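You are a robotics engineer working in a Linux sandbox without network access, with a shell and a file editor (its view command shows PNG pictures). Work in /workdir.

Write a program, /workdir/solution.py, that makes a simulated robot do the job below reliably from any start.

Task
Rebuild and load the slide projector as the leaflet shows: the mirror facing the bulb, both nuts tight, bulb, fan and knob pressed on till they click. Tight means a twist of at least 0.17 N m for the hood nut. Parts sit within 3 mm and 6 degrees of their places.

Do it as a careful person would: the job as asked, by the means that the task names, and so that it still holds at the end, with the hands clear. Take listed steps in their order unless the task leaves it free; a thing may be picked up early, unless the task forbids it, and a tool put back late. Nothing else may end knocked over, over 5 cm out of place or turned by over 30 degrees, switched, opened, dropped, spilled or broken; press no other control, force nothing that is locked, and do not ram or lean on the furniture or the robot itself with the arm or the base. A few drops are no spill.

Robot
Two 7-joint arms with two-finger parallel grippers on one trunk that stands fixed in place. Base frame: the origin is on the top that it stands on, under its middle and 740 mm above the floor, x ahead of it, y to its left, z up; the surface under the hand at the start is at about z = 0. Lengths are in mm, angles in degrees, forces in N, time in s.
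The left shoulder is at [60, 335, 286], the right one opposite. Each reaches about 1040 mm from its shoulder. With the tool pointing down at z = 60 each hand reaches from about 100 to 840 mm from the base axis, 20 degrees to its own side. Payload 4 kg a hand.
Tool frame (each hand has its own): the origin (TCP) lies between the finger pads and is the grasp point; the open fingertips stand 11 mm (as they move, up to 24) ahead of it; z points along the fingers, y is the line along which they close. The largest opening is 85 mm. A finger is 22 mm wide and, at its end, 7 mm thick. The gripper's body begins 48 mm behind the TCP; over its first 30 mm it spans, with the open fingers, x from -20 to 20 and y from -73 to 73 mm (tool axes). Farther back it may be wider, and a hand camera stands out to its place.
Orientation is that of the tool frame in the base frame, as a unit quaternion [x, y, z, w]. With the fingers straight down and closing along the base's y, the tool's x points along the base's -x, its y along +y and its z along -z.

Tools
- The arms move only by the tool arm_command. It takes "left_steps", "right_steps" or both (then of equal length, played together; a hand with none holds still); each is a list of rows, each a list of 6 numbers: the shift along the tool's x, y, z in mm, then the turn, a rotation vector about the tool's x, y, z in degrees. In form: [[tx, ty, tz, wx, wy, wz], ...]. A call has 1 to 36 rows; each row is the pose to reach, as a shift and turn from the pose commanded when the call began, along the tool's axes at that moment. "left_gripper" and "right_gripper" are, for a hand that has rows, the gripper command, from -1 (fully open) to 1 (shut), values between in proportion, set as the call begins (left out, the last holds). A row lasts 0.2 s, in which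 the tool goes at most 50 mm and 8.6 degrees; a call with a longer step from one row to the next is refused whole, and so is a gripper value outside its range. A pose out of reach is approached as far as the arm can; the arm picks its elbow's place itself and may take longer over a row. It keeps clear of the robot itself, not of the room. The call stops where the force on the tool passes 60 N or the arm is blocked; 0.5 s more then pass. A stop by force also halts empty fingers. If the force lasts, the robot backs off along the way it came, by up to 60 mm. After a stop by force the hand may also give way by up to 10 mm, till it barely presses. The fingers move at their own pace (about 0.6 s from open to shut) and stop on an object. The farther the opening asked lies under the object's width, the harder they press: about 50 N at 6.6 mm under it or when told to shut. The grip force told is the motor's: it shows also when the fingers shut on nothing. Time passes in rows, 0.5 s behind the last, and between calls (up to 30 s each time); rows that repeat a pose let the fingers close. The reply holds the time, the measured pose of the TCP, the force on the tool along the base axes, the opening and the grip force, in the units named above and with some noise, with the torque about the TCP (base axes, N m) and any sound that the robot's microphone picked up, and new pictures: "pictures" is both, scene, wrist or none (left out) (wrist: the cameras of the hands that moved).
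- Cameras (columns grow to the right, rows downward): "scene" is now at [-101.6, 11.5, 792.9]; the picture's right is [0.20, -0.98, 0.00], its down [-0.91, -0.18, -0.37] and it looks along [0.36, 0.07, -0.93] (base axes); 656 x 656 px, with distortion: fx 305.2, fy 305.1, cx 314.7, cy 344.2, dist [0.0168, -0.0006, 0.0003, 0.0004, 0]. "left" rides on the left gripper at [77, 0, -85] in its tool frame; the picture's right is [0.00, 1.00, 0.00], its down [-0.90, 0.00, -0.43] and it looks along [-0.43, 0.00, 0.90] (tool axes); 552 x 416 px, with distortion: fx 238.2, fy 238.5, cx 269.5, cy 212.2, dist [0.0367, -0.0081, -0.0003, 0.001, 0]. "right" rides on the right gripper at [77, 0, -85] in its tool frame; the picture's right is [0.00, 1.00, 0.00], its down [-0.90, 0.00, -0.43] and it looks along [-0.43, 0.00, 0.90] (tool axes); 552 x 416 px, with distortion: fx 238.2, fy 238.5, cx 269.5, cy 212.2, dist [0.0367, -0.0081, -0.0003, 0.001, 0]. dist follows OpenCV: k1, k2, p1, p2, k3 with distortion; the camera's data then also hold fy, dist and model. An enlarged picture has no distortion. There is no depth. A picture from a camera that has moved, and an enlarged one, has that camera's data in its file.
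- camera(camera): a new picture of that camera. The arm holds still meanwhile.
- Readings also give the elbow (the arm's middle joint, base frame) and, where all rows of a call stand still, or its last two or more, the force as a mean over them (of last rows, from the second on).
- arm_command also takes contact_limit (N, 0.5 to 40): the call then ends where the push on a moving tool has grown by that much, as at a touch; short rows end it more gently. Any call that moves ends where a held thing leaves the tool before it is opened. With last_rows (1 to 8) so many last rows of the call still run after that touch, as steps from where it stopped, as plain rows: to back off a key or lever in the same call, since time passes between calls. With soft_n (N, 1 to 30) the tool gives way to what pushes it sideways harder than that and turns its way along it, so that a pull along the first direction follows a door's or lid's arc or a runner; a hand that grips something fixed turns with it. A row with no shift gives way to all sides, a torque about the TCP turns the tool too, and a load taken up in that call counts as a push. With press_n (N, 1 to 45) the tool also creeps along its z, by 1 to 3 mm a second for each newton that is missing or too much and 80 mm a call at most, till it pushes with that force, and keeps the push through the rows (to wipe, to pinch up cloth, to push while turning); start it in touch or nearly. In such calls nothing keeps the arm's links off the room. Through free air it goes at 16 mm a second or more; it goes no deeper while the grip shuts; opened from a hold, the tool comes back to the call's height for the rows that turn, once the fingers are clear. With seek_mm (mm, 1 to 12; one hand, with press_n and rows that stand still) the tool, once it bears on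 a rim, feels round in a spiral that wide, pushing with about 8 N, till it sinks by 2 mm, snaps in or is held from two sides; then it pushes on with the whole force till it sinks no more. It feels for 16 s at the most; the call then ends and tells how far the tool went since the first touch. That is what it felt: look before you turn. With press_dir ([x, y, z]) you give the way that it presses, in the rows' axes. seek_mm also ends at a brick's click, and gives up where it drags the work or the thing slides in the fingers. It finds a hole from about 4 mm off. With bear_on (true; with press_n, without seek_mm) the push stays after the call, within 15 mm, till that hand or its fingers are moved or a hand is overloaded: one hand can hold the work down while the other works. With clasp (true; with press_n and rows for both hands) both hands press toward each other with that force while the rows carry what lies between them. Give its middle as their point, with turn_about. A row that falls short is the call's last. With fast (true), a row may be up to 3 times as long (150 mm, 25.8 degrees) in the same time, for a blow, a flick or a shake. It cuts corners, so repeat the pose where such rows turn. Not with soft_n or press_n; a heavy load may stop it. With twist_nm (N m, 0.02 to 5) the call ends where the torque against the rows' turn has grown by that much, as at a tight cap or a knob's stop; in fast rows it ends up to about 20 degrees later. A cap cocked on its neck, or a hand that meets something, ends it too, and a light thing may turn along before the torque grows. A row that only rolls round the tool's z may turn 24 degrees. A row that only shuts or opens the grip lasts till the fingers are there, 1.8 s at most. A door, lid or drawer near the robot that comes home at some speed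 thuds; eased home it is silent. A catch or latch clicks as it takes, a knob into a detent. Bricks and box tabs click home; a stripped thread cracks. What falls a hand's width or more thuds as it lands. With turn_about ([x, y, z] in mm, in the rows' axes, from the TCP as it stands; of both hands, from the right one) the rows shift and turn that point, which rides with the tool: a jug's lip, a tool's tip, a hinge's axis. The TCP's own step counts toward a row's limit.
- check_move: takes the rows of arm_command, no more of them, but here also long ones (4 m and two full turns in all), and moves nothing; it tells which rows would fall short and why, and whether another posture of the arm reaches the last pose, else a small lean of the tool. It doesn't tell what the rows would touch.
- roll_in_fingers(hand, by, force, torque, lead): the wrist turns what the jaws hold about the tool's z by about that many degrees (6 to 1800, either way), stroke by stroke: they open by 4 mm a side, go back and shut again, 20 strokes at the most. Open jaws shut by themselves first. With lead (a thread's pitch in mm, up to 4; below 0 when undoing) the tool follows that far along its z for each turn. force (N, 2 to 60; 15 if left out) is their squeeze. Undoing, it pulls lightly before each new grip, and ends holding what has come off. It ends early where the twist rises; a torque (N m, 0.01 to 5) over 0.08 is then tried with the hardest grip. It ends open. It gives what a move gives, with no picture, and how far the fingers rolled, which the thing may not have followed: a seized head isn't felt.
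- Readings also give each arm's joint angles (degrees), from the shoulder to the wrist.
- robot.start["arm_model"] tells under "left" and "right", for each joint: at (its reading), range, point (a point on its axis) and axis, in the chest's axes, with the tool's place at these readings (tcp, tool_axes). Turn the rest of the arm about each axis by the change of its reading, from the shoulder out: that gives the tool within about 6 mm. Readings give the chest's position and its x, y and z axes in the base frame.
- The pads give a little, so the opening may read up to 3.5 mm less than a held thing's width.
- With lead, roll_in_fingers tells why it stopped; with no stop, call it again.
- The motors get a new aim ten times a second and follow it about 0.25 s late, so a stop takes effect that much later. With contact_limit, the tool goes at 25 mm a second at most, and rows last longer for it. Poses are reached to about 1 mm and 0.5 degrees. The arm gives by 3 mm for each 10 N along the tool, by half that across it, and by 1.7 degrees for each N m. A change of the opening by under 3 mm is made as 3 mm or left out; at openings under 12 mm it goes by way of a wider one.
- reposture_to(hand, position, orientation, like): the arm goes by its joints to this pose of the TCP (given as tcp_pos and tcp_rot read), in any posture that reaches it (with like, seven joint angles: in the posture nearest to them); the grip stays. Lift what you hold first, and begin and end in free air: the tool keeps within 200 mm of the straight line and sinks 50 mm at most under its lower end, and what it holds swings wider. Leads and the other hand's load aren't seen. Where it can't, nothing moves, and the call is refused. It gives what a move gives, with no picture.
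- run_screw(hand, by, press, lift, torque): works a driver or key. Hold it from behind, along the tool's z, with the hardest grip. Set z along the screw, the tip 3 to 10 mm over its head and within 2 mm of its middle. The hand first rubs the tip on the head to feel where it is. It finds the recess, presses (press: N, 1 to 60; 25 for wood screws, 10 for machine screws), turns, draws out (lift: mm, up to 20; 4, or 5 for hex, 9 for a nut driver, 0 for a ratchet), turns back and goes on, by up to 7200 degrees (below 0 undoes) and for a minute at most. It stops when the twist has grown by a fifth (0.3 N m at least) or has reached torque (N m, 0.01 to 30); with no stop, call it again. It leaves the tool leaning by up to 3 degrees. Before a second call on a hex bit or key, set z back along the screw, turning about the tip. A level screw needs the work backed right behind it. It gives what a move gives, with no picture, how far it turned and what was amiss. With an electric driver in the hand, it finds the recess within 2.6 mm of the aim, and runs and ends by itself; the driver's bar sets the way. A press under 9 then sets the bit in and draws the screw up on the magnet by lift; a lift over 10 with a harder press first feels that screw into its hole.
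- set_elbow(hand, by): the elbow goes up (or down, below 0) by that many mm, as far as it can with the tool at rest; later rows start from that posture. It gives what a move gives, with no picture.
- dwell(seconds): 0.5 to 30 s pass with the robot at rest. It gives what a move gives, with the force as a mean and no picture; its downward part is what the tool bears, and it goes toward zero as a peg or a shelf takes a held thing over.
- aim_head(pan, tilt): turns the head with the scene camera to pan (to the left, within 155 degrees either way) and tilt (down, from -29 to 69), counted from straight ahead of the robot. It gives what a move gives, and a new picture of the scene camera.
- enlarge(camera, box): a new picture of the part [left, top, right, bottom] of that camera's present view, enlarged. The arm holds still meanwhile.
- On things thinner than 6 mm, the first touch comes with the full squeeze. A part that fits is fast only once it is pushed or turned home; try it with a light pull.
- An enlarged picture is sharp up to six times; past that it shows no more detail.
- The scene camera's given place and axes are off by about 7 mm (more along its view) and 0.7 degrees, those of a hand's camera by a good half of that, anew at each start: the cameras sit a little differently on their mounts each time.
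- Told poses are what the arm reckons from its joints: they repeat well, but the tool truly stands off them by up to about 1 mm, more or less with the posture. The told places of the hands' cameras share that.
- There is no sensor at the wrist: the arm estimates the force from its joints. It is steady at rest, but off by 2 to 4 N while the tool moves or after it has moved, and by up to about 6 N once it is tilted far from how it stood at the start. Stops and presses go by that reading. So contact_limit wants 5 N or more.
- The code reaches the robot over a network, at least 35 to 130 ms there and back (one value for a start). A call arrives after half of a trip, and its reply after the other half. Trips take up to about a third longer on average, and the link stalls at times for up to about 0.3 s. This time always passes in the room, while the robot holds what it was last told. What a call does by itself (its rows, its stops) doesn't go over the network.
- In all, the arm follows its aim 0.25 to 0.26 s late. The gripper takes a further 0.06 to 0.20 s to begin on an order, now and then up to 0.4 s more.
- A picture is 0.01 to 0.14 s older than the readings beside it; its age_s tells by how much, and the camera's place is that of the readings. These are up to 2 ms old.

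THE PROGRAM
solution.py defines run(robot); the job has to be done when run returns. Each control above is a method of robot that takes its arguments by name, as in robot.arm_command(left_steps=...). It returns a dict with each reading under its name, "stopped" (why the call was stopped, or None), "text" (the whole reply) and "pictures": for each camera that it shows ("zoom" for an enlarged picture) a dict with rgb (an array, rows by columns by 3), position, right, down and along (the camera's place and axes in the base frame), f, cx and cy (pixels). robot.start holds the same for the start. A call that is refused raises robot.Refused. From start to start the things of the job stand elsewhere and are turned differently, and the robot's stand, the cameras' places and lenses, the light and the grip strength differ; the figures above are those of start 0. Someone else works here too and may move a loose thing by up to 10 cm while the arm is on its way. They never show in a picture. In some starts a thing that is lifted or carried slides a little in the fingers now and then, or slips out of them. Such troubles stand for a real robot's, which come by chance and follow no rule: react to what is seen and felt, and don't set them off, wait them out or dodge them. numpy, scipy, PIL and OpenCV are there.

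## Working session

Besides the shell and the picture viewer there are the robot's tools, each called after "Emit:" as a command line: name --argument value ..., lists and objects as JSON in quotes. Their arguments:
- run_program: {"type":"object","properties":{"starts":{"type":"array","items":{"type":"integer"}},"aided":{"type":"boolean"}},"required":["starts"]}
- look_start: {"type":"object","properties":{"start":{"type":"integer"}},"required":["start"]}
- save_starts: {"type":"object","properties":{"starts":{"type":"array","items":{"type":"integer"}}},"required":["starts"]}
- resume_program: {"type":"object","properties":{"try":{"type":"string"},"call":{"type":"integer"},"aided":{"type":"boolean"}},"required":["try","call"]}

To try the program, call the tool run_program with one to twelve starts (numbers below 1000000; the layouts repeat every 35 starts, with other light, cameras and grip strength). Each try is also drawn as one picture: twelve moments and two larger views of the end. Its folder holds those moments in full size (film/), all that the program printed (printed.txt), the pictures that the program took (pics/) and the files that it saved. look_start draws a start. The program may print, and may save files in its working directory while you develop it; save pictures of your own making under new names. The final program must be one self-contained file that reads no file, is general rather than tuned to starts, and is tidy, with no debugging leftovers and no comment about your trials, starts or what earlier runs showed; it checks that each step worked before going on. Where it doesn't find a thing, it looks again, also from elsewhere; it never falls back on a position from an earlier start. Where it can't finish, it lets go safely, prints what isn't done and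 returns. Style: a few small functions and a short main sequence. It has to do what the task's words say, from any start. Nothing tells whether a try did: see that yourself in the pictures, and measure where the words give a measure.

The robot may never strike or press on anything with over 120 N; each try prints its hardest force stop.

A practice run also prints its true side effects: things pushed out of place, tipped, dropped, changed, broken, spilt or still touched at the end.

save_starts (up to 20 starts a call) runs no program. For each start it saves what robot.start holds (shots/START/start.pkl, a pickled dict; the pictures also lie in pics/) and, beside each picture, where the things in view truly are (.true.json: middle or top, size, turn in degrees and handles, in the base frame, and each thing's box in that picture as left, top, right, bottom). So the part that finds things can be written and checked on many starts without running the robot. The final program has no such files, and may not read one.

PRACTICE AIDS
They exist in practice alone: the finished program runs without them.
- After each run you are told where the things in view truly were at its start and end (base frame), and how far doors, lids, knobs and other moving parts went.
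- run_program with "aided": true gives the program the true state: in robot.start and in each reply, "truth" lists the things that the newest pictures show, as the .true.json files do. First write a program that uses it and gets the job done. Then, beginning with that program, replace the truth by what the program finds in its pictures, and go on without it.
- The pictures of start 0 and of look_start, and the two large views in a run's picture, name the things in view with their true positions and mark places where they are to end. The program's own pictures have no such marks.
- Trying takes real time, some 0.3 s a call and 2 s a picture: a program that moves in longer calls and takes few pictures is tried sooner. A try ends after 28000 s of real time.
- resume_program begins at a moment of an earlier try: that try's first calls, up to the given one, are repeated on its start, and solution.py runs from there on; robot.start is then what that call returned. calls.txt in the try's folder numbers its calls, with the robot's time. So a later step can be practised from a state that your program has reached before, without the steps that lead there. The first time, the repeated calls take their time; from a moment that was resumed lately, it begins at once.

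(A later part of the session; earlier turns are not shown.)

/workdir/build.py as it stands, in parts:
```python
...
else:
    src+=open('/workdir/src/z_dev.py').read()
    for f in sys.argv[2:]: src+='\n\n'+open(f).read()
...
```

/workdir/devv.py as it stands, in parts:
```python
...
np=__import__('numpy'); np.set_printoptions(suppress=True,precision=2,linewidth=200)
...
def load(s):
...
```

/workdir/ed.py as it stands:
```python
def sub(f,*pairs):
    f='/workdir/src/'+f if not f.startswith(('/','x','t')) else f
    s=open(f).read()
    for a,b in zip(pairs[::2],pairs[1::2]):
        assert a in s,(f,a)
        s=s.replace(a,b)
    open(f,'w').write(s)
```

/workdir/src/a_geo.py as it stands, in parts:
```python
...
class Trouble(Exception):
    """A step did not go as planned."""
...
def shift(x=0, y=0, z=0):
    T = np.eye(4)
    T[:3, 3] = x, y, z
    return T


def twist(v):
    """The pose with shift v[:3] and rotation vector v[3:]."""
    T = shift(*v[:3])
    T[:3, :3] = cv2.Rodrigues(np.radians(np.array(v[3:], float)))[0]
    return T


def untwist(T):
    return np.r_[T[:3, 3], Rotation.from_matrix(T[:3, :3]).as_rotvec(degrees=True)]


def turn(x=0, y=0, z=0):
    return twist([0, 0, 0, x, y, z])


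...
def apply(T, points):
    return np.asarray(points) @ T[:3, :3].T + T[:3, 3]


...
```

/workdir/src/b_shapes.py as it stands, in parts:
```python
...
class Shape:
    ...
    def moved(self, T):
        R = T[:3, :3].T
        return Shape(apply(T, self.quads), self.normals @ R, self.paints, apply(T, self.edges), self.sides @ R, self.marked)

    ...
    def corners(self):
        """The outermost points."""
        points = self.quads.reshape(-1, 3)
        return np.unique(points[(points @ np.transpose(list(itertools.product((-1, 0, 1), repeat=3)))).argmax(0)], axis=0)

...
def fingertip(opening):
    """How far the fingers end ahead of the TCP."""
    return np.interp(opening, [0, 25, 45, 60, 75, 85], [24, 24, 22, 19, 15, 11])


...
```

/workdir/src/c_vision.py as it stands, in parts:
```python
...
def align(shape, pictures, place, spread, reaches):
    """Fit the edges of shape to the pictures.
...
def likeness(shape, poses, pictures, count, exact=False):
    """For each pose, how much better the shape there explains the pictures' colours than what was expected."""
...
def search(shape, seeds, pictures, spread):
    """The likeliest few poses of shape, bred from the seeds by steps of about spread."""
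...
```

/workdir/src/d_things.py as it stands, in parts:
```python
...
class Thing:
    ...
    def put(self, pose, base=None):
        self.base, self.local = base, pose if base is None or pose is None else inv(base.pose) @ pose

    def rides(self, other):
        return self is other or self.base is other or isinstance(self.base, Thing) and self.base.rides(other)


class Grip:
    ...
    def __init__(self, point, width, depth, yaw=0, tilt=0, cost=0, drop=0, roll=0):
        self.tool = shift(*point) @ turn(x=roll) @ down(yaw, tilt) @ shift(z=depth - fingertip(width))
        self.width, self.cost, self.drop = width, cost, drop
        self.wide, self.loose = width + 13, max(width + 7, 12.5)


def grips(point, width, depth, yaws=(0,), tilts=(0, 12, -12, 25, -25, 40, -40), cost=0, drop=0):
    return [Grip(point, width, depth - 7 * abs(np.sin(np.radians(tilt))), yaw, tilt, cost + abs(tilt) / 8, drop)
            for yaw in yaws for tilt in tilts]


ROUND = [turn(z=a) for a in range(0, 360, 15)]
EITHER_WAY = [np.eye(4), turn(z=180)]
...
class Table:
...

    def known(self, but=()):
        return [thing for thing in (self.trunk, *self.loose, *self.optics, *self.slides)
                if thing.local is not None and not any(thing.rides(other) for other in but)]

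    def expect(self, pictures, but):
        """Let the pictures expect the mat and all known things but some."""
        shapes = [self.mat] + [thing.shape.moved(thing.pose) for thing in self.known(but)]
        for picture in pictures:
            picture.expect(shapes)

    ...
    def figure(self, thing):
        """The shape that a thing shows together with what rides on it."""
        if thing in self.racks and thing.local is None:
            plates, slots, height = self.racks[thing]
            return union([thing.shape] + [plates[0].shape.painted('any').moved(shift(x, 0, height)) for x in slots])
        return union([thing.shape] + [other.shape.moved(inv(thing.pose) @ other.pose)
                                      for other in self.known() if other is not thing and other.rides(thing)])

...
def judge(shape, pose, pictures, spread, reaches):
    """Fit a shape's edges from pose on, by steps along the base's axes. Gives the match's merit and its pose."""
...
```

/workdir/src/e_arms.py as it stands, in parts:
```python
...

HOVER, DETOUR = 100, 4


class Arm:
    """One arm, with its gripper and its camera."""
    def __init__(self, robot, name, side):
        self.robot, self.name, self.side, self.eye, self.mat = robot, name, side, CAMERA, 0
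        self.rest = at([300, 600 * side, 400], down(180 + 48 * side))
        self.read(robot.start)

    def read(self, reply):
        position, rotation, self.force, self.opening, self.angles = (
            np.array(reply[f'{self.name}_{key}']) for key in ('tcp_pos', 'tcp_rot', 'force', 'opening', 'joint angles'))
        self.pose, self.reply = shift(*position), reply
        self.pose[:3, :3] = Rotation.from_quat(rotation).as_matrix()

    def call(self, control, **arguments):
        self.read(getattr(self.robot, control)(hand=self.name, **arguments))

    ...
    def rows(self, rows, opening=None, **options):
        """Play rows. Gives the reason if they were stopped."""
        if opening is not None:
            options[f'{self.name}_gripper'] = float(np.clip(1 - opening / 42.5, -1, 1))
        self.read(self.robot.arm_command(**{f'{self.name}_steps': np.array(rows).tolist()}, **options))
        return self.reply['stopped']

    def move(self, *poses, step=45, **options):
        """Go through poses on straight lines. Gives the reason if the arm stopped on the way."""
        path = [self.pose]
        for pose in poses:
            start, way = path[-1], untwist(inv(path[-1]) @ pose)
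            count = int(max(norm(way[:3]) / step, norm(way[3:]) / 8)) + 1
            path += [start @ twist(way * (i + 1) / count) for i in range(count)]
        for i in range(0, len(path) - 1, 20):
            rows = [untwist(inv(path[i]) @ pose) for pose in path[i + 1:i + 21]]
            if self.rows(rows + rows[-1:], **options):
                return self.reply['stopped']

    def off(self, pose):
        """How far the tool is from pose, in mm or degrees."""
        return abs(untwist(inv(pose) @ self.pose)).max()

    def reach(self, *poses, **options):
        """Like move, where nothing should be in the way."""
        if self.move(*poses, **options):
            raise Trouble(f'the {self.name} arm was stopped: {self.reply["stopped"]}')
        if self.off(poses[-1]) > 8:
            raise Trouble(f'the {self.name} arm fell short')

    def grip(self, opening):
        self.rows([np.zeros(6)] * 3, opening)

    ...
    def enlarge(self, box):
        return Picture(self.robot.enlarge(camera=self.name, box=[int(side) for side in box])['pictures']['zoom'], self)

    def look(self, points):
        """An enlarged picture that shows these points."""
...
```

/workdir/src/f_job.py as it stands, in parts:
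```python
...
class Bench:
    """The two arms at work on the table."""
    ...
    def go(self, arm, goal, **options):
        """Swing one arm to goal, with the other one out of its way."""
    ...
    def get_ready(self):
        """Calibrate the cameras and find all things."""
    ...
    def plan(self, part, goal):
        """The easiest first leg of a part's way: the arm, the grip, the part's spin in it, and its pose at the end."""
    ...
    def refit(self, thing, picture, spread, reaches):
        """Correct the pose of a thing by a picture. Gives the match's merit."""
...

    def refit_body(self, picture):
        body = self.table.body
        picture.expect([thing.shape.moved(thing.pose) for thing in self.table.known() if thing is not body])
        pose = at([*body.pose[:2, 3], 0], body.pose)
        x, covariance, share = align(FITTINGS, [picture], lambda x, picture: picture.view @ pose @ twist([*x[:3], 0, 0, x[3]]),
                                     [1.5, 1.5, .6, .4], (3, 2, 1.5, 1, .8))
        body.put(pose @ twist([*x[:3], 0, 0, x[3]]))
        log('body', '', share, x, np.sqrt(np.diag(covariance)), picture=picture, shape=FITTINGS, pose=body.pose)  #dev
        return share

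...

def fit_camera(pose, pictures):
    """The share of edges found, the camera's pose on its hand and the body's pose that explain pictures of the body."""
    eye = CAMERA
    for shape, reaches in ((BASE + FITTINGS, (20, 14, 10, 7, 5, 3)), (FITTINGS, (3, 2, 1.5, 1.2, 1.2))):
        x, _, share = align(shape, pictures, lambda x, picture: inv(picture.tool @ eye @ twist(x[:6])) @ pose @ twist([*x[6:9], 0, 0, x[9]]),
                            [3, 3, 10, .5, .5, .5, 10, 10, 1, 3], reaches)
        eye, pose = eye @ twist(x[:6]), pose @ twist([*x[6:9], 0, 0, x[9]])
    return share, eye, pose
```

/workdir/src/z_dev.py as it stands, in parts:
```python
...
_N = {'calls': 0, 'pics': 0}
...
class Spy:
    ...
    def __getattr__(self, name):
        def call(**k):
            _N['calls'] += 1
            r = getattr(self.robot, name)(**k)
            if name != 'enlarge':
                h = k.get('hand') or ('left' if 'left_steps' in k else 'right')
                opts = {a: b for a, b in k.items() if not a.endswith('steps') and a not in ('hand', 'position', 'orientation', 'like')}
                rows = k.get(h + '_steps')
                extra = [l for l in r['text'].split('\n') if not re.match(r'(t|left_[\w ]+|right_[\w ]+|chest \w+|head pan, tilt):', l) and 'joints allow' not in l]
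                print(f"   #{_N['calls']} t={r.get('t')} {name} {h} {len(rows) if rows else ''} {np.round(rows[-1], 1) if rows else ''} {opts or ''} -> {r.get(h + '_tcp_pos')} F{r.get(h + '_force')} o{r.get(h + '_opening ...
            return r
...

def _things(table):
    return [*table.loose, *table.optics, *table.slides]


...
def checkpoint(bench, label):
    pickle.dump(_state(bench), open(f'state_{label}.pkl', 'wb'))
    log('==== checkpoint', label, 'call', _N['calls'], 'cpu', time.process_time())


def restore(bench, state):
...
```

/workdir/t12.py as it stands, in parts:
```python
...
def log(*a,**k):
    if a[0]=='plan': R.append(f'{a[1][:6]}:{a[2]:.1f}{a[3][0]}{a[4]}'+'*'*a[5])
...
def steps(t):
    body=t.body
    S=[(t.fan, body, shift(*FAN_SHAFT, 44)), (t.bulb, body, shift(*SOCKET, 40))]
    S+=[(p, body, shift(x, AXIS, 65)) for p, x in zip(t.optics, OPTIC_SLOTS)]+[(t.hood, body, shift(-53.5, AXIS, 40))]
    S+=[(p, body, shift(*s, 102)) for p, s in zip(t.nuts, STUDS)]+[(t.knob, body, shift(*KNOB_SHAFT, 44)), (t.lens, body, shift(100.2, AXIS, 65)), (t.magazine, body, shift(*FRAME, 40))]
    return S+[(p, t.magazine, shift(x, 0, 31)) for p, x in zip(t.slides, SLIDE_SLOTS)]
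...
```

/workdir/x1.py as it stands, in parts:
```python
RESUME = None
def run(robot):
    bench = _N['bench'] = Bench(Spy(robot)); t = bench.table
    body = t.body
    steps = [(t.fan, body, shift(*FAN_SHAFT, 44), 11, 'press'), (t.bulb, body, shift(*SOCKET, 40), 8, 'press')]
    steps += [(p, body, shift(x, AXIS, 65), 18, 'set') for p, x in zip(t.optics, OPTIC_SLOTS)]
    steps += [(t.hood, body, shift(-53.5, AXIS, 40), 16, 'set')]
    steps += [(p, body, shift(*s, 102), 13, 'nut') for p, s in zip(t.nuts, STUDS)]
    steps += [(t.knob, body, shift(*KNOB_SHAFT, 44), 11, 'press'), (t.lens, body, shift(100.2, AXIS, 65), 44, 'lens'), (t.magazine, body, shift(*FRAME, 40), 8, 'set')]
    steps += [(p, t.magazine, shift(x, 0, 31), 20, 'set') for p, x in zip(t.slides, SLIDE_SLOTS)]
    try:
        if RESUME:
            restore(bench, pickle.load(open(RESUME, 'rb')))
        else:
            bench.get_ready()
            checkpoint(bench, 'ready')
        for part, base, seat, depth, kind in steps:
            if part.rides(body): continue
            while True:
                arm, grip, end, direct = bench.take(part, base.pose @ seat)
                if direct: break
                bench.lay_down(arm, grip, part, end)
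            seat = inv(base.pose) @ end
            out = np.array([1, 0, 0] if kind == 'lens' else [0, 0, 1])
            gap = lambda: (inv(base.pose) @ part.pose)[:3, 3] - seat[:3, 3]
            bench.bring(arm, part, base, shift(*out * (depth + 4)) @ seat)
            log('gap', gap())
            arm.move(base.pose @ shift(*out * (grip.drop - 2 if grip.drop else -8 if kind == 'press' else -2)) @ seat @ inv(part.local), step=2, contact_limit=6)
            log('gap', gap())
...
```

```bash
cd /workdir
cat > /tmp/e1.py <<'E'
import sys,re; sys.path.insert(0,'/workdir')
from ed import sub
sub('d_things.py','''ROUND = [turn(z=a)''','''class Seat:
    """Where a part belongs on its base. It goes in by depth, against the direction out, with a push of up to force."""

    def __init__(self, base, point, depth, out=(0, 0, 1), force=12, clicks=False, screws=0):
        self.base, self.local, self.depth, self.out = base, shift(*point), depth, np.array(out)
        self.force, self.clicks, self.screws = force, clicks, screws

    def pose(self, gap=0):
        return self.base.pose @ shift(*self.out * gap) @ self.local

    def gap(self, pose):
        """How far a part at pose is from being all the way in."""
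        return (inv(self.pose()) @ pose)[:3, 3] @ self.out


ROUND = [turn(z=a)''',
'''
    def known(self''','''        body = self.body
        self.seats = {
            self.fan: Seat(body, (*FAN_SHAFT, 44), 11, clicks=True), self.bulb: Seat(body, (*SOCKET, 40), 8, clicks=True),
            **{plate: Seat(body, (x, AXIS, 63), 20) for plate, x in zip(self.optics, OPTIC_SLOTS)},
            self.hood: Seat(body, (-53.5, AXIS, 40), 16),
            **{nut: Seat(body, (*stud, 108), 7, screws=6) for nut, stud in zip(self.nuts, STUDS)},
            self.knob: Seat(body, (*KNOB_SHAFT, 44), 11, clicks=True),
            self.lens: Seat(body, (100.2, AXIS, 65), 44, out=(1, 0, 0), force=8),
            self.magazine: Seat(body, (*FRAME, 40), 8, force=6),
            **{slide: Seat(self.magazine, (x, 0, 29), 22) for slide, x in zip(self.slides, SLIDE_SLOTS)}}

    def known(self''')
sub('e_arms.py',
"        self.read(robot.start)\n","        self.clicks = 0\n        self.read(robot.start)\n",
"        self.pose, self.reply = shift(*position), reply\n","        self.pose, self.reply = shift(*position), reply\n        self.clicks += any(line.startswith('heard') and ('snap' in line or 'click' in line) for line in reply['text'].splitlines())\n",
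"        return self.reply['stopped']\n\n    def move","        if 'left the tool' in str(self.reply['stopped']):\n            raise Trouble('it slipped out of the fingers')\n        return self.reply['stopped']\n\n    def move",
"range(0, len(path) - 1, 20)","range(0, len(path) - 1, 35)","path[i + 1:i + 21]","path[i + 1:i + 36]",
'''    def grip(self, opening):''','''    def feel(self, pose, force, step=2):
        """Go toward pose in one call, till the push has grown by force. Tells whether it did."""
        return self.move(pose, step=max(step, norm(pose[:3, 3] - self.pose[:3, 3]) / 34), contact_limit=force)

    def grip(self, opening):''')
s=open('/workdir/src/f_job.py').read()
a=s.index('    def refit_body(self'); b=s.index('def fit_camera')
s=s[:a]+'''    def pin(self, thing, picture, pose, spread, reaches):
        """Correct the level pose of the body or the magazine by a close picture."""
        picture.expect([other.shape.moved(other.pose) for other in self.table.known() if other is not thing])
        x, covariance, share = align(thing.edges, [picture], lambda x, picture: picture.view @ pose @ twist([*x[:3], 0, 0, x[3]]), spread, reaches)
        thing.put(pose @ twist([*x[:3], 0, 0, x[3]]), thing.base)
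        log('pin', thing.name, share, x, np.sqrt(np.diag(covariance)), picture=picture, shape=thing.edges, pose=thing.pose)  #dev
        return share

    def pin_base(self, base, picture):
        body = self.table.body
        self.pin(body, picture, at([*body.pose[:2, 3], 0], body.pose), [1.5, 1.5, .6, .4], (3, 2, 1.5, 1, .8))
        if base is not body:
            home = self.table.seats[base].pose()
            self.pin(base, picture, min((home @ spin for spin in base.spins), key=lambda pose: norm(pose - base.pose)),
                     [.8, .8, .3, .4], (1.5, 1, .7))

    def take(self, part, goal):
        """Pick up a part on its way to goal. Gives the arm, the grip, the pose to leave it in and whether that is the goal."""
        arm, grip, spin, end, direct = self.plan(part, goal)
        self.go(arm, part.pose @ spin @ grip.tool @ shift(z=-HOVER), opening=grip.wide)
        root = part.base or part
        picture = arm.look(apply(root.pose, self.table.figure(root).corners))
        if self.refit(root, picture, [4, 4, .5, .1, .1, 6], (6, 4, 3, 2, 1.5, 1)) < .6:
            raise Trouble(f'the {root.name} is not where it was')
        if part is self.table.hood:
            self.table.expect([picture], [])
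            ways = np.array([part.pose @ flip for flip in EITHER_WAY])
            rating = likeness(HOOD_HOLES, ways, [picture], 100)
            log('holes', rating)  #dev
            if rating[1] > rating[0]:
                part.put(ways[1])
                return self.take(part, goal)
        tool = part.pose @ spin @ grip.tool
        self.go(arm, shift(z=25) @ tool)
        if arm.feel(tool, 8, 5):
            raise Trouble(f'the fingers met something beside the {part.name}')
        arm.grip(0)
        if not grip.holds(arm.opening):
            raise Trouble(f'the {part.name} is not in the fingers')
        held = inv(arm.pose) @ part.pose @ spin
        part.base, part.local = arm, shift(y=-(held @ grip.tool)[1, 3]) @ held
        arm.reach(shift(z=30) @ arm.pose, step=10)
        return arm, grip, end, direct

    def sight(self, arm, grip, part, base=None):
        """See how the part sits in the fingers, where it may have slid down or turned, and where base stands."""
        if not grip.holds(arm.opening):
            raise Trouble('it slipped out of the fingers')
        picture = arm.enlarge([117, 105, 422, 335])
        self.table.expect([picture], [part])
        pads, fits = arm.pose @ shift(z=fingertip(grip.width) - 5), []
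        for slid, turned in itertools.product((0, 2.5, 5, 8), (0, 6, -6)):
            held = turn(y=turned) @ inv(pads) @ shift(z=-slid) @ part.pose
            x, _, share = align(part.edges, [picture], lambda x, picture: picture.view @ pads @ twist(x) @ held,
                                [1.5, .5, 1.5, 1, 3, 1], (2, 1.5, 1, .7))
            change = untwist(twist(x) @ held @ inv(part.pose) @ pads)
            fits.append((share - .015 * norm(change[:3]) - .005 * norm(change[3:]), pads @ twist(x) @ held, share, change))
        best = max(fits, key=lambda fit: fit[0])
        part.put(best[1], arm)
        log('held', part.name, best[2], best[3], fits[0][2], picture=picture, shape=part.edges, pose=part.pose)  #dev
        truth(part, arm)  #dev
        if base:
            self.pin_base(base, picture)

    def insert(self, arm, grip, part, spin):
        """Bring the held part to its seat by sight and lead it in, feeling round where it lands on a rim."""
        seat = self.table.seats[part]

        def tool(gap, offset=(0, 0)):
            pose = seat.pose(gap) @ spin @ inv(part.local)
            across = np.cross(pose[:3, 1], seat.pose()[:3, :3] @ seat.out)
            return shift(*across * offset[0] + pose[:3, 1] * offset[1]) @ pose

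        self.go(arm, shift(z=35) @ tool(seat.depth + 4))
        self.sight(arm, grip, part, seat.base)
        for i, offset in enumerate(SEARCH):
            if i < 2:
                arm.reach(shift(z=10) @ tool(seat.depth + 4), step=5, contact_limit=8)
                self.sight(arm, grip, part, seat.base)
            arm.reach(tool(seat.depth + 4, offset), step=5, contact_limit=8)
            arm.feel(tool(grip.drop - 2 if grip.drop else -seat.force, offset), seat.force)
            gap = seat.gap(part.pose)
            log('gap', offset, gap, (inv(seat.pose()) @ part.pose)[:3, 3])  #dev
            if gap < seat.depth - min(4, seat.depth / 3):
                return gap
            arm.reach(tool(seat.depth + 4, offset), step=5)
        raise Trouble(f'the {part.name} does not go in')

    def lay_down(self, arm, grip, part, pose):
        self.go(arm, shift(z=30) @ pose @ inv(part.local))
        self.sight(arm, grip, part)
        arm.feel(shift(z=-8) @ pose @ inv(part.local), 6, 3)
        self.let_go(arm, grip, part, None, pose)

    def let_go(self, arm, grip, part, base, pose):
        arm.grip(grip.loose)
        part.put(pose, base)
        arm.reach(shift(z=30) @ arm.pose, step=8)

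    def easiest(self, part, ways):
        """The arm and the pose of its tool for the least awkward of these grips on a part."""
        relief = self.table.relief([part])
        options = [(arm.strain(part.pose @ grip.tool, grip.wide, relief) + (arm.off(arm.rest) < 20), arm, part.pose @ grip.tool)
                   for arm in self.arms for grip in ways]
        strain, arm, tool = min(options, key=lambda option: option[0])
        if strain == np.inf:
            raise Trouble(f'the {part.name} is out of reach')
        return arm, tool

    def press(self, part):
        """Push a part home with shut fingers, harder each time till it clicks or is there."""
        seat = self.table.seats[part]
        if seat.out[2]:
            thumbs = grips((0, 0, part.shape.corners[:, 2].max()), 0, -.5, range(0, 360, 30), [0])
        else:
            thumbs = grips((part.shape.corners[:, 0].max() + 11, 0, 0), 0, 5, (0, 180), [0])
        arm, tool = self.easiest(part, thumbs)
        out, clicks = seat.pose()[:3, :3] @ seat.out, arm.clicks
        start = shift(*out * min(seat.depth + 4, 20)) @ tool
        self.go(arm, shift(z=30) @ start, opening=0)
        arm.reach(start, step=6, contact_limit=8)
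        for force, step in ((16, 2), (30, 2), (40, 5)) if seat.out[2] else ((6, 2),):
            arm.feel(shift(*out * -force) @ tool, force, step)
            gap = (arm.pose - tool)[:3, 3] @ out
            log('press', force, gap, arm.clicks - clicks)  #dev
            if arm.clicks > clicks or gap < 1.5 and not seat.clicks:
                break
        arm.reach(start, shift(z=15) @ start, step=10)
        return arm, arm.clicks > clicks

    def tighten(self, nut):
        """Run a nut down its stud till it is tight."""
        arm, tool = self.easiest(nut, grips((0, 0, 10), 24.5, 5.5, range(0, 360, 15), [0]))
        self.go(arm, shift(z=30) @ tool, opening=34)
        arm.reach(tool, step=5, contact_limit=8)
        for _ in range(4):
            arm.call('roll_in_fingers', by=1800, force=15, torque=.24, lead=1)
            if 'twist' in arm.reply['text'] or arm.opening < 20:
                break
        nut.put(shift(z=-self.table.seats[nut].screws) @ nut.pose, nut.base)
        arm.reach(shift(z=30) @ arm.pose, step=8)
        return arm

    def inspect(self, arm, part):
        """See how far the part is from being all the way in."""
        seat = self.table.seats[part]
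        self.go(arm, shift(z=40) @ arm.pose)
        picture = arm.enlarge([117, 80, 422, 310])
        self.pin_base(seat.base, picture)
        self.table.expect([picture], [part])
        out = seat.pose()[:3, :3] @ seat.out
        fits = [judge(part.shape, shift(*out * gap) @ part.pose, [picture], .5 + 1.5 * abs(np.r_[out, 0, 0, 0]), (2, 1.5, 1, .7))
                for gap in (0, 3, 6, 9, 13)]
        merit, pose = max(fits, key=lambda fit: fit[0] - .01 * (fit[1] - part.pose)[:3, 3] @ out)
        log('inspect', part.name, merit, (pose - part.pose)[:3, 3] @ out, np.array([fit[0] for fit in fits]), picture=picture, shape=part.shape, pose=pose)  #dev
        truth(part, arm)  #dev
        return merit, (pose - part.pose)[:3, 3] @ out

    def install(self, part):
        seat = self.table.seats[part]
        while True:
            arm, grip, end, direct = self.take(part, seat.pose())
            if direct:
                break
            self.lay_down(arm, grip, part, end)
        spin, clicks = inv(seat.pose()) @ end, arm.clicks
        spin = min(part.spins, key=lambda other: norm(other[:3, :3] - spin[:3, :3]))
        gap = self.insert(arm, grip, part, spin)
        self.let_go(arm, grip, part, seat.base, seat.pose() @ spin)
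        if seat.screws:
            arm = self.tighten(part)
        elif arm.clicks == clicks if seat.clicks else gap > grip.drop + 2.5:
            arm, _ = self.press(part)
        merit, gap = self.inspect(arm, part)
        if gap > 2 and not seat.screws:
            arm, _ = self.press(part)
            self.inspect(arm, part)


'''+s[b:]
open('/workdir/src/f_job.py','w').write(s)
sub('d_things.py',"        self.wide, self.loose = width + 13, max(width + 7, 12.5)\n","""        self.wide, self.loose = width + 13, max(width + 7, 12.5)

    def holds(self, opening):
        return max(self.width - 4.5, 1) < opening < self.width + 2
""")
sub('e_arms.py',"HOVER, DETOUR = 100, 4\n","""HOVER, DETOUR = 100, 4
SEARCH = ((0, 0), (0, 0), (1.8, 0), (-1.8, 0), (0, 1.6), (0, -1.6), (3.6, 0), (-3.6, 0),
          (1.8, 1.6), (-1.8, 1.6), (1.8, -1.6), (-1.8, -1.6))
""")
sub('z_dev.py',"            if name != 'enlarge':\n","            if r.get('truth'): _N['truth'] = r['truth']\n            if name != 'enlarge':\n",
"def _things(table):","""_NAMES = {'rear condenser': 'condenser', 'front condenser': 'condenser', 'rear nut': 'nut', 'front nut': 'nut', 'heat filter': 'filter', 'lens': 'projection', 'hood': 'lamp hood', 'bulb': 'projector bulb', 'magazine': 'slide magazine'}
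def truth(part, arm):
    key = _NAMES.get(part.name, part.name.replace(' slide', ' photo'))
    mid = apply(part.pose, (part.shape.corners.min(0) + part.shape.corners.max(0)) / 2)
    c = [t for t in _N.get('truth') or [] if key in t['name']]
    if c:
        t = min(c, key=lambda t: norm(mid - t['centre']))
        log('truth', 'err(tool)', (t['centre'] - mid) @ arm.pose[:3, :3], 'tilt', t.get('tilt'), 'mine', np.degrees(np.arccos(np.clip(part.pose[2, 2], -1, 1))))


def _things(table):""")
open('/workdir/x1.py','w').write('''RESUME = None
def run(robot):
    bench = _N['bench'] = Bench(Spy(robot)); t = bench.table
    try:
        if RESUME:
            restore(bench, pickle.load(open(RESUME, 'rb')))
        else:
            bench.get_ready()
            checkpoint(bench, 'ready')
    except Exception:
        log(traceback.format_exc()); return
    for part in t.seats:
        if part.rides(t.body): continue
        try:
            bench.install(part)
        except Exception:
            log(traceback.format_exc())
            checkpoint(bench, 'fail_' + part.name.replace(' ', '_'))
            for arm in bench.arms:
                if arm.off(arm.rest) > 20:
                    if part.base is arm and arm.opening > 1: return
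                    part.put(None)
                    arm.move(shift(z=80) @ arm.pose, opening=85)
                    log('after', part.name, picture=arm.enlarge([0, 0, 552, 416]))
                    log('alltruth', [(x['name'], x['centre'], x.get('tilt')) for x in _N.get('truth') or []])
            if part in (t.magazine, t.hood): return
        checkpoint(bench, part.name.replace(' ', '_'))
''')
sub('t12.py',"S=[(t.fan","return [(p,s.base,s.local) for p,s in t.seats.items()]\n    S=[(t.fan")
E
python3 /tmp/e1.py; python3 build.py dev x1.py; python3 -m pyflakes solution.py 2>/dev/null | head
```

```text
1285 lines
```

Emit:
run_program --starts '[0,1,3,4,6,7,8,9]' --aided true

```text
start 0: the program ran to its end; ended at 227 s after 77 calls; force stops 0; side effects: sp lamp is still touched; picture: runs/020_start0/film.png
truly, at the start (base frame, mm): projector body middle [278.0, 72.0, 58.0], turned -139.0 degrees; red-framed mirror middle [224.0, 361.0, 29.0], turned -91.0 degrees; condenser lens middle [226.0, 433.0, 29.0], turned -91.0 degrees; green heat filter middle [225.0, 397.0, 29.0], turned -91.0 degrees; condenser lens middle [223.0, 325.0, 29.0], turned -91.0 degrees; lamp hood middle [395.0, 474.0, 40.0], turned 7.0 degrees; projection lens middle [423.0, -306.0, 23.0], turned 2.0 degrees; slide magazine middle [374.0, -205.0, 13.0], turned -84.0 degrees; white photo slide middle [258.0, -244.0, 31.0], turned -77.0 degrees; blue photo slide middle [236.0, -151.0, 31.0], turned -77.0 degrees; yellow photo slide middle [272.0, -307.0, 31.0], turned -77.0 degrees; green photo slide middle [243.0, -182.0, 31.0], turned -77.0 degrees; red photo slide middle [265.0, -275.0, 31.0], turned -77.0 degrees; orange photo slide middle [251.0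, -213.0, 31.0], turned -77.0 degrees; projector bulb middle [537.0, 347.0, 9.0], turned 8.0 degrees; focus knob middle [45.0, -104.0, 9.0], turned 165.0 degrees
truly, at the end (base frame, mm): projector body middle [278.0, 72.0, 58.0], turned -139.0 degrees; red-framed mirror middle [224.0, 361.0, 29.0], turned -91.0 degrees; condenser lens middle [226.0, 433.0, 29.0], turned -91.0 degrees; green heat filter middle [225.0, 397.0, 29.0], turned -91.0 degrees; condenser lens middle [223.0, 325.0, 29.0], turned -91.0 degrees; lamp hood middle [395.0, 474.0, 40.0], turned 7.0 degrees; projection lens middle [423.0, -306.0, 23.0], turned 2.0 degrees; slide magazine middle [374.0, -205.0, 13.0], turned -84.0 degrees; white photo slide middle [258.0, -244.0, 31.0], turned -77.0 degrees; blue photo slide middle [236.0, -151.0, 31.0], turned -77.0 degrees; yellow photo slide middle [272.0, -307.0, 31.0], turned -77.0 degrees; green photo slide middle [243.0, -182.0, 31.0], turned -77.0 degrees; red photo slide middle [265.0, -275.0, 31.0], turned -77.0 degrees; orange photo slide middle [251.0, -213.0, 31.0], turned -77.0 degrees; projector bulb middle [345.0, 77.0, 157.0], turned -35.0 degrees; orange fan middle [390.0, 118.0, 60.0], turned -139.0 degrees

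start 1: the program ran to its end; ended at 1099 s after 317 calls; force stops 0; side effects: none; picture: runs/020_start1/film.png
truly, at the start (base frame, mm): projector body middle [204.0, 38.0, 58.0], turned -89.0 degrees; red-framed mirror middle [247.0, 291.0, 29.0], turned -96.0 degrees; condenser lens middle [254.0, 362.0, 29.0], turned -96.0 degrees; green heat filter middle [250.0, 326.0, 29.0], turned -96.0 degrees; condenser lens middle [243.0, 255.0, 29.0], turned -96.0 degrees; lamp hood middle [405.0, 420.0, 40.0], turned 95.0 degrees; projection lens middle [427.0, -298.0, 23.0], turned 84.0 degrees; slide magazine middle [433.0, 21.0, 13.0], turned 97.0 degrees; white photo slide middle [268.0, -266.0, 31.0], turned -116.0 degrees; blue photo slide middle [311.0, -180.0, 31.0], turned -116.0 degrees; yellow photo slide middle [240.0, -323.0, 31.0], turned -116.0 degrees; green photo slide middle [297.0, -208.0, 31.0], turned -116.0 degrees; red photo slide middle [254.0, -294.0, 31.0], turned -116.0 degrees; orange photo slide middle [282.0, -237.0, 31.0], turned -116.0 degrees; projector bulb middle [171.0, 298.0, 9.0], turned -68.0 degrees; orange fan middle [603.0, 343.0, 16.0], turned 92.0 degrees
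truly, at the end (base frame, mm): projector body middle [204.0, 38.0, 58.0], turned -89.0 degrees; red-framed mirror middle [242.0, 116.0, 63.0], turned 91.0 degrees; condenser lens middle [244.0, 59.0, 63.0], turned -88.0 degrees; green heat filter middle [244.0, 35.0, 63.0], turned -88.0 degrees; condenser lens middle [245.0, 11.0, 63.0], turned -89.0 degrees; lamp hood middle [243.0, 93.0, 80.0], turned -89.0 degrees; projection lens middle [246.0, -62.0, 64.0], turned -88.0 degrees; slide magazine middle [435.0, 18.0, 13.0], turned 99.0 degrees; white photo slide middle [268.0, -266.0, 31.0], turned -116.0 degrees; blue photo slide middle [311.0, -180.0, 31.0], turned -116.0 degrees; yellow photo slide middle [240.0, -323.0, 31.0], turned -116.0 degrees; green photo slide middle [297.0, -208.0, 31.0], turned -116.0 degrees; red photo slide middle [254.0, -294.0, 31.0], turned -116.0 degrees; orange photo slide middle [282.0, -237.0, 31.0], turned -116.0 degrees; orange fan middle [241.0, 154.0, 60.0], turned 91.0 degrees; focus knob middle [151.0, -63.0, 53.0], turned 141.0 degrees

start 3: the program ran to its end; ended at 1241 s after 396 calls; force stops 0; side effects: none; picture: runs/020_start3/film.png
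truly, at the start (base frame, mm): projector body middle [230.0, 99.0, 58.0], turned 84.0 degrees; red-framed mirror middle [255.0, 451.0, 29.0], turned -92.0 degrees; condenser lens middle [258.0, 523.0, 29.0], turned -92.0 degrees; green heat filter middle [257.0, 487.0, 29.0], turned -92.0 degrees; condenser lens middle [254.0, 415.0, 29.0], turned -92.0 degrees; lamp hood middle [538.0, 520.0, 40.0], turned 56.0 degrees; projection lens middle [444.0, -38.0, 23.0], turned 1.0 degrees; slide magazine middle [353.0, -156.0, 13.0], turned -105.0 degrees; white photo slide middle [187.0, -192.0, 31.0], turned -75.0 degrees; blue photo slide middle [163.0, -99.0, 31.0], turned -75.0 degrees; yellow photo slide middle [204.0, -254.0, 31.0], turned -75.0 degrees; green photo slide middle [171.0, -130.0, 31.0], turned -75.0 degrees; red photo slide middle [195.0, -223.0, 31.0], turned -75.0 degrees; orange photo slide middle [179.0, -161.0, 31.0], turned -75.0 degrees; projector bulb middle [456.0, 213.0, 9.0], turned -75.0 degrees; orange fan middle [285.0, 319.0, 16.0], turned -43.0 degrees
truly, at the end (base frame, mm): projector body middle [230.0, 99.0, 58.0], turned 84.0 degrees; red-framed mirror middle [182.0, 27.0, 63.0], turned 84.0 degrees; green heat filter middle [191.0, 107.0, 63.0], turned -96.0 degrees; condenser lens middle [188.0, 83.0, 63.0], turned 84.0 degrees; lamp hood middle [185.0, 52.0, 80.0], turned 84.0 degrees; projection lens middle [202.0, 204.0, 64.0], turned 84.0 degrees; slide magazine middle [283.0, 58.0, 53.0], turned -96.0 degrees; white photo slide middle [288.0, 103.0, 69.0], turned -96.0 degrees; blue photo slide middle [286.0, 85.0, 69.0], turned -96.0 degrees; yellow photo slide middle [284.0, 67.0, 69.0], turned -96.0 degrees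; green photo slide middle [282.0, 49.0, 69.0], turned -96.0 degrees; red photo slide middle [280.0, 31.0, 69.0], turned -96.0 degrees; orange photo slide middle [278.0, 14.0, 69.0], turned -96.0 degrees; projector bulb middle [185.0, 56.0, 63.0], turned -41.0 degrees; orange fan middle [178.0, -11.0, 60.0], turned -52.0 degrees; focus knob middle [296.0, 192.0, 53.0], turned -173.0 degrees

start 4: the program ran to its end; ended at 818 s after 272 calls; force stops 0; side effects: none; picture: runs/020_start4/film.png
truly, at the start (base frame, mm): projector body middle [285.0, 97.0, 58.0], turned 179.0 degrees; red-framed mirror middle [265.0, 352.0, 29.0], turned -90.0 degrees; condenser lens middle [265.0, 424.0, 29.0], turned -90.0 degrees; green heat filter middle [265.0, 388.0, 29.0], turned -90.0 degrees; condenser lens middle [265.0, 316.0, 29.0], turned -90.0 degrees; lamp hood middle [443.0, 449.0, 40.0], turned 35.0 degrees; projection lens middle [543.0, -381.0, 23.0], turned 57.0 degrees; slide magazine middle [310.0, -169.0, 13.0], turned -62.0 degrees; white photo slide middle [206.0, -253.0, 31.0], turned -90.0 degrees; blue photo slide middle [205.0, -157.0, 31.0], turned -90.0 degrees; yellow photo slide middle [206.0, -317.0, 31.0], turned -90.0 degrees; green photo slide middle [206.0, -189.0, 31.0], turned -90.0 degrees; red photo slide middle [206.0, -285.0, 31.0], turned -90.0 degrees; orange photo slide middle [206.0, -221.0, 31.0], turned -90.0 degrees; projector bulb middle [436.0, 241.0, 9.0], turned -116.0 degrees; orange fan middle [164.0, 263.0, 16.0], turned 0.0 degrees
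truly, at the end (base frame, mm): projector body middle [285.0, 97.0, 58.0], turned 179.0 degrees; red-framed mirror middle [360.0, 56.0, 63.0], turned 179.0 degrees; condenser lens middle [305.0, 56.0, 63.0], turned 179.0 degrees; green heat filter middle [280.0, 57.0, 63.0], turned 179.0 degrees; condenser lens middle [256.0, 57.0, 63.0], turned 179.0 degrees; lamp hood middle [337.0, 57.0, 80.0], turned 179.0 degrees; projection lens middle [183.0, 59.0, 64.0], turned 179.0 degrees; slide magazine middle [310.0, -168.0, 13.0], turned -62.0 degrees; white photo slide middle [206.0, -253.0, 31.0], turned -90.0 degrees; blue photo slide middle [205.0, -157.0, 31.0], turned -90.0 degrees; yellow photo slide middle [206.0, -317.0, 31.0], turned -90.0 degrees; green photo slide middle [206.0, -189.0, 31.0], turned -90.0 degrees; red photo slide middle [206.0, -285.0, 31.0], turned -90.0 degrees; orange photo slide middle [206.0, -221.0, 31.0], turned -90.0 degrees; projector bulb middle [332.0, 56.0, 63.0], turned -80.0 degrees; orange fan middle [399.0, 55.0, 60.0], turned 136.0 degrees

start 6: the program ran to its end; ended at 278 s after 90 calls; force stops 0; side effects: sp lamp is still touched; picture: runs/020_start6/film.png
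truly, at the start (base frame, mm): projector body middle [312.0, -32.0, 58.0], turned -90.0 degrees; red-framed mirror middle [158.0, 136.0, 29.0], turned -73.0 degrees; condenser lens middle [136.0, 205.0, 29.0], turned -73.0 degrees; green heat filter middle [147.0, 171.0, 29.0], turned -73.0 degrees; condenser lens middle [169.0, 102.0, 29.0], turned -73.0 degrees; lamp hood middle [529.0, 316.0, 40.0], turned -162.0 degrees; projection lens middle [245.0, -517.0, 23.0], turned -177.0 degrees; slide magazine middle [431.0, -556.0, 13.0], turned -133.0 degrees; white photo slide middle [275.0, -356.0, 31.0], turned -109.0 degrees; blue photo slide middle [306.0, -266.0, 31.0], turned -109.0 degrees; yellow photo slide middle [254.0, -417.0, 31.0], turned -109.0 degrees; green photo slide middle [296.0, -296.0, 31.0], turned -109.0 degrees; red photo slide middle [264.0, -386.0, 31.0], turned -109.0 degrees; orange photo slide middle [285.0, -326.0, 31.0], turned -109.0 degrees; projector bulb middle [457.0, 80.0, 9.0], turned 132.0 degrees; orange fan middle [315.0, 376.0, 16.0], turned 67.0 degrees
truly, at the end (base frame, mm): projector body middle [312.0, -32.0, 58.0], turned -90.0 degrees; red-framed mirror middle [158.0, 136.0, 29.0], turned -73.0 degrees; condenser lens middle [136.0, 205.0, 29.0], turned -73.0 degrees; green heat filter middle [147.0, 171.0, 29.0], turned -73.0 degrees; condenser lens middle [169.0, 102.0, 29.0], turned -73.0 degrees; lamp hood middle [529.0, 316.0, 40.0], turned -162.0 degrees; projection lens middle [245.0, -517.0, 23.0], turned -177.0 degrees; slide magazine middle [431.0, -556.0, 13.0], turned -133.0 degrees; white photo slide middle [275.0, -356.0, 31.0], turned -109.0 degrees; blue photo slide middle [306.0, -266.0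, 31.0], turned -109.0 degrees; yellow photo slide middle [254.0, -417.0, 31.0], turned -109.0 degrees; green photo slide middle [296.0, -296.0, 31.0], turned -109.0 degrees; red photo slide middle [264.0, -386.0, 31.0], turned -109.0 degrees; orange photo slide middle [285.0, -326.0, 31.0], turned -109.0 degrees; projector bulb middle [410.0, 18.0, 253.0], turned -5.0 degrees; orange fan middle [351.0, 83.0, 60.0], turned -89.0 degrees

start 7: the program ran to its end; ended at 934 s after 282 calls; force stops 0; side effects: sp knob is still touched; picture: runs/020_start7/film.png
truly, at the start (base frame, mm): projector body middle [287.0, 187.0, 58.0], turned -88.0 degrees; red-framed mirror middle [317.0, 486.0, 29.0], turned -75.0 degrees; condenser lens middle [299.0, 555.0, 29.0], turned -75.0 degrees; green heat filter middle [308.0, 520.0, 29.0], turned -75.0 degrees; condenser lens middle [327.0, 451.0, 29.0], turned -75.0 degrees; lamp hood middle [546.0, 523.0, 40.0], turned -1.0 degrees; projection lens middle [427.0, -194.0, 23.0], turned -78.0 degrees; slide magazine middle [328.0, -88.0, 13.0], turned -86.0 degrees; white photo slide middle [206.0, -127.0, 31.0], turned -96.0 degrees; blue photo slide middle [216.0, -31.0, 31.0], turned -96.0 degrees; yellow photo slide middle [199.0, -191.0, 31.0], turned -96.0 degrees; green photo slide middle [212.0, -63.0, 31.0], turned -96.0 degrees; red photo slide middle [202.0, -159.0, 31.0], turned -96.0 degrees; orange photo slide middle [209.0, -95.0, 31.0], turned -96.0 degrees; orange fan middle [469.0, 417.0, 16.0], turned -111.0 degrees; focus knob middle [402.0, -286.0, 9.0], turned 81.0 degrees
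truly, at the end (base frame, mm): projector body middle [287.0, 187.0, 58.0], turned -88.0 degrees; red-framed mirror middle [324.0, 265.0, 63.0], turned 92.0 degrees; condenser lens middle [327.0, 208.0, 63.0], turned 92.0 degrees; green heat filter middle [327.0, 185.0, 63.0], turned -87.0 degrees; condenser lens middle [329.0, 161.0, 63.0], turned -87.0 degrees; lamp hood middle [326.0, 240.0, 80.0], turned -88.0 degrees; projection lens middle [427.0, -194.0, 23.0], turned -78.0 degrees; slide magazine middle [328.0, -88.0, 13.0], turned -86.0 degrees; white photo slide middle [206.0, -127.0, 31.0], turned -96.0 degrees; blue photo slide middle [216.0, -31.0, 31.0], turned -96.0 degrees; yellow photo slide middle [199.0, -191.0, 31.0], turned -96.0 degrees; green photo slide middle [212.0, -63.0, 31.0], turned -96.0 degrees; red photo slide middle [202.0, -159.0, 31.0], turned -96.0 degrees; orange photo slide middle [209.0, -95.0, 31.0], turned -96.0 degrees; orange fan middle [323.0, 304.0, 60.0], turned -178.0 degrees; focus knob middle [236.0, 87.0, 70.0], turned 120.0 degrees

start 8: the program ran to its end; ended at 1042 s after 328 calls; force stops 0; side effects: sp slide0 is still touched; picture: runs/020_start8/film.png
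truly, at the start (base frame, mm): projector body middle [377.0, 167.0, 58.0], turned -86.0 degrees; red-framed mirror middle [186.0, 365.0, 29.0], turned -71.0 degrees; green heat filter middle [174.0, 399.0, 29.0], turned -71.0 degrees; condenser lens middle [198.0, 331.0, 29.0], turned -71.0 degrees; lamp hood middle [540.0, 469.0, 40.0], turned -78.0 degrees; projection lens middle [474.0, -240.0, 23.0], turned 136.0 degrees; slide magazine middle [347.0, -79.0, 13.0], turned -108.0 degrees; white photo slide middle [164.0, -129.0, 31.0], turned -115.0 degrees; blue photo slide middle [205.0, -43.0, 31.0], turned -115.0 degrees; yellow photo slide middle [136.0, -187.0, 31.0], turned -115.0 degrees; green photo slide middle [191.0, -72.0, 31.0], turned -115.0 degrees; red photo slide middle [150.0, -158.0, 31.0], turned -115.0 degrees; orange photo slide middle [178.0, -100.0, 31.0], turned -115.0 degrees; orange fan middle [317.0, 485.0, 16.0], turned -5.0 degrees; focus knob middle [115.0, 164.0, 9.0], turned -143.0 degrees; hood nut middle [343.0, -288.0, 7.0], turned -5.0 degrees
truly, at the end (base frame, mm): projector body middle [377.0, 167.0, 58.0], turned -86.0 degrees; condenser lens middle [419.0, 142.0, 63.0], turned -86.0 degrees; green heat filter middle [417.0, 165.0, 63.0], turned -86.0 degrees; lamp hood middle [414.0, 221.0, 80.0], turned -86.0 degrees; projection lens middle [424.0, 68.0, 64.0], turned -86.0 degrees; slide magazine middle [319.0, 201.0, 57.0], turned -87.0 degrees; white photo slide middle [316.0, 241.0, 98.0], turned -88.0 degrees; blue photo slide middle [205.0, -43.0, 31.0], turned -115.0 degrees; yellow photo slide middle [136.0, -187.0, 31.0], turned -115.0 degrees; green photo slide middle [191.0, -72.0, 31.0], turned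 -115.0 degrees; red photo slide middle [150.0, -158.0, 31.0], turned -115.0 degrees; orange photo slide middle [178.0, -100.0, 31.0], turned -115.0 degrees; orange fan middle [410.0, 284.0, 60.0], turned -41.0 degrees; focus knob middle [329.0, 63.0, 53.0], turned -174.0 degrees; hood nut middle [381.0, 151.0, 109.0], turned 25.0 degrees; hood nut middle [442.0, 305.0, 109.0], turned -59.0 degrees

start 9: the program ran to its end; ended at 1385 s after 499 calls; force stops 0; side effects: none; picture: runs/020_start9/film.png
truly, at the start (base frame, mm): projector body middle [320.0, 90.0, 58.0], turned -179.0 degrees; red-framed mirror middle [272.0, 307.0, 29.0], turned -79.0 degrees; condenser lens middle [258.0, 378.0, 29.0], turned -79.0 degrees; green heat filter middle [265.0, 343.0, 29.0], turned -79.0 degrees; condenser lens middle [278.0, 272.0, 29.0], turned -79.0 degrees; lamp hood middle [586.0, 400.0, 40.0], turned 115.0 degrees; projection lens middle [307.0, -362.0, 23.0], turned 166.0 degrees; slide magazine middle [392.0, -267.0, 13.0], turned 89.0 degrees; white photo slide middle [285.0, -183.0, 31.0], turned -88.0 degrees; blue photo slide middle [281.0, -87.0, 31.0], turned -88.0 degrees; yellow photo slide middle [287.0, -247.0, 31.0], turned -88.0 degrees; green photo slide middle [282.0, -119.0, 31.0], turned -88.0 degrees; red photo slide middle [286.0, -215.0, 31.0], turned -88.0 degrees; orange photo slide middle [283.0, -151.0, 31.0], turned -88.0 degrees; projector bulb middle [333.0, 458.0, 9.0], turned 130.0 degrees; orange fan middle [149.0, 332.0, 16.0], turned 62.0 degrees
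truly, at the end (base frame, mm): projector body middle [320.0, 90.0, 58.0], turned -179.0 degrees; red-framed mirror middle [397.0, 52.0, 63.0], turned -179.0 degrees; condenser lens middle [341.0, 50.0, 63.0], turned -179.0 degrees; green heat filter middle [317.0, 50.0, 63.0], turned -179.0 degrees; condenser lens middle [293.0, 50.0, 63.0], turned 1.0 degrees; lamp hood middle [373.0, 51.0, 80.0], turned -179.0 degrees; projection lens middle [220.0, 48.0, 64.0], turned -179.0 degrees; slide magazine middle [355.0, 147.0, 53.0], turned 1.0 degrees; white photo slide middle [400.0, 149.0, 69.0], turned 1.0 degrees; blue photo slide middle [382.0, 148.0, 69.0], turned 1.0 degrees; yellow photo slide middle [364.0, 148.0, 69.0], turned 1.0 degrees; green photo slide middle [346.0, 148.0, 69.0], turned 1.0 degrees; red photo slide middle [328.0, 147.0, 69.0], turned 1.0 degrees; orange photo slide middle [310.0, 147.0, 69.0], turned 1.0 degrees; projector bulb middle [369.0, 51.0, 63.0], turned -96.0 degrees; focus knob middle [219.0, 143.0, 53.0], turned 14.0 degrees
```

```bash
cd /workdir; cat > sm <<'E'
#!/usr/bin/env python3
# sm RUN_startK.. : one line per part
import sys,re,glob
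for pat in sys.argv[1:]:
  for d in sorted(glob.glob(f'/workdir/runs/{pat}*'),key=lambda s:int(s.split('start')[1])):
    out=[];cur=''
    for l in open(d+'/log.txt'):
        w=l.split()
        if not w: continue
        if w[0]=='plan': cur+=' '+w[1][:4]+':'+w[-3][0]+w[-2]+('*' if w[-1]=='True' else '')
        elif w[0]=='gap': cur+=' g'+re.search(r'\) (\S+)',l)[1][:-1]
        elif w[0]=='press': cur+=f' p{w[1]}:{w[2][:-1]}'+'!'*int(w[3])
        elif w[0]=='inspect': m=re.search(r'(-?\d+\.\d\d) (-?\d+\.\d)',l); cur+=f' i{m[1]}/{m[2]}'
        elif 'roll_in_fingers' in l and l.startswith('   #'): cur+=' R'+re.search(r'rolled: (\S+?)\.',l)[1]
        elif 'Trouble:' in l or 'Error' in l or 'Refused' in l or w[0]=='trouble': cur+=' <<'+l.split('Trouble:')[-1].strip()[:70]+'>>'
        elif w[0]=='====': cur+=f' #{w[4]}|'
    print(d.split('/')[-1],cur)
E
chmod +x sm; ./sm 020; grep -h roll_in runs/020_start8/log.txt | sed 's/  */ /g' | cut -c1-400
```

```text
 #234 t=567.9 roll_in_fingers left {'by': 1800, 'force': 15, 'torque': 0.24, 'lead': 1} -> [442.1, 305.2, 135.0] F[-0.1, -1.1, 0.9] o35.9 q[-42 48 -75 112 53 65 175] ['fingers rolled: 940.0', 'strokes: 6']
 #235 t=639.8 roll_in_fingers left {'by': 1800, 'force': 15, 'torque': 0.24, 'lead': 1} -> [442.5, 304.4, 133.8] F[0.2, 0.3, 0.1] o35.9 q[-42 48 -76 112 53 65 175] ['fingers rolled: 900.0', 'strokes: 6']
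 #236 t=678.5 roll_in_fingers left {'by': 1800, 'force': 15, 'torque': 0.24, 'lead': 1} -> [442.4, 305.5, 133.2] F[0.3, -0.1, -0.7] o36.7 q[-33 33 -52 113 34 50 107] ['fingers rolled: 322.0', 'strokes: 4', 'stopped: the twist at the wrist rose to the torque asked for']
 #257 t=784.4 roll_in_fingers left {'by': 1800, 'force': 15, 'torque': 0.24, 'lead': 1} -> [381.0, 150.8, 133.9] F[0.8, 0.5, -0.7] o35.9 q[-17 46 -75 115 52 63 174] ['fingers rolled: 980.0', 'strokes: 6']
 #258 t=856.0 roll_in_fingers left {'by': 1800, 'force': 15, 'torque': 0.24, 'lead': 1} -> [381.3, 150.4, 131.8] F[0.7, 0.7, 0.3] o35.9 q[-17 45 -74 115 51 62 176] ['fingers rolled: 900.0', 'strokes: 6']
 #259 t=894.0 roll_in_fingers left {'by': 1800, 'force': 15, 'torque': 0.24, 'lead': 1} -> [381.0, 151.1, 130.9] F[0.1, 1.0, -0.2] o36.3 q[ -1 28 -40 116 25 45 74] ['fingers rolled: 269.0', 'strokes: 4', 'stopped: the twist at the wrist rose to the torque asked for']Traceback (most recent call last):
  File "/workdir/./sm", line 11, in <module>
    elif w[0]=='gap': cur+=' g'+re.search(r'\) (\S+)',l)[1][:-1]
                                ~~~~~~~~~~~~~~~~~~~~~~~~^^^
TypeError: 'NoneType' object is not subscriptable
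```

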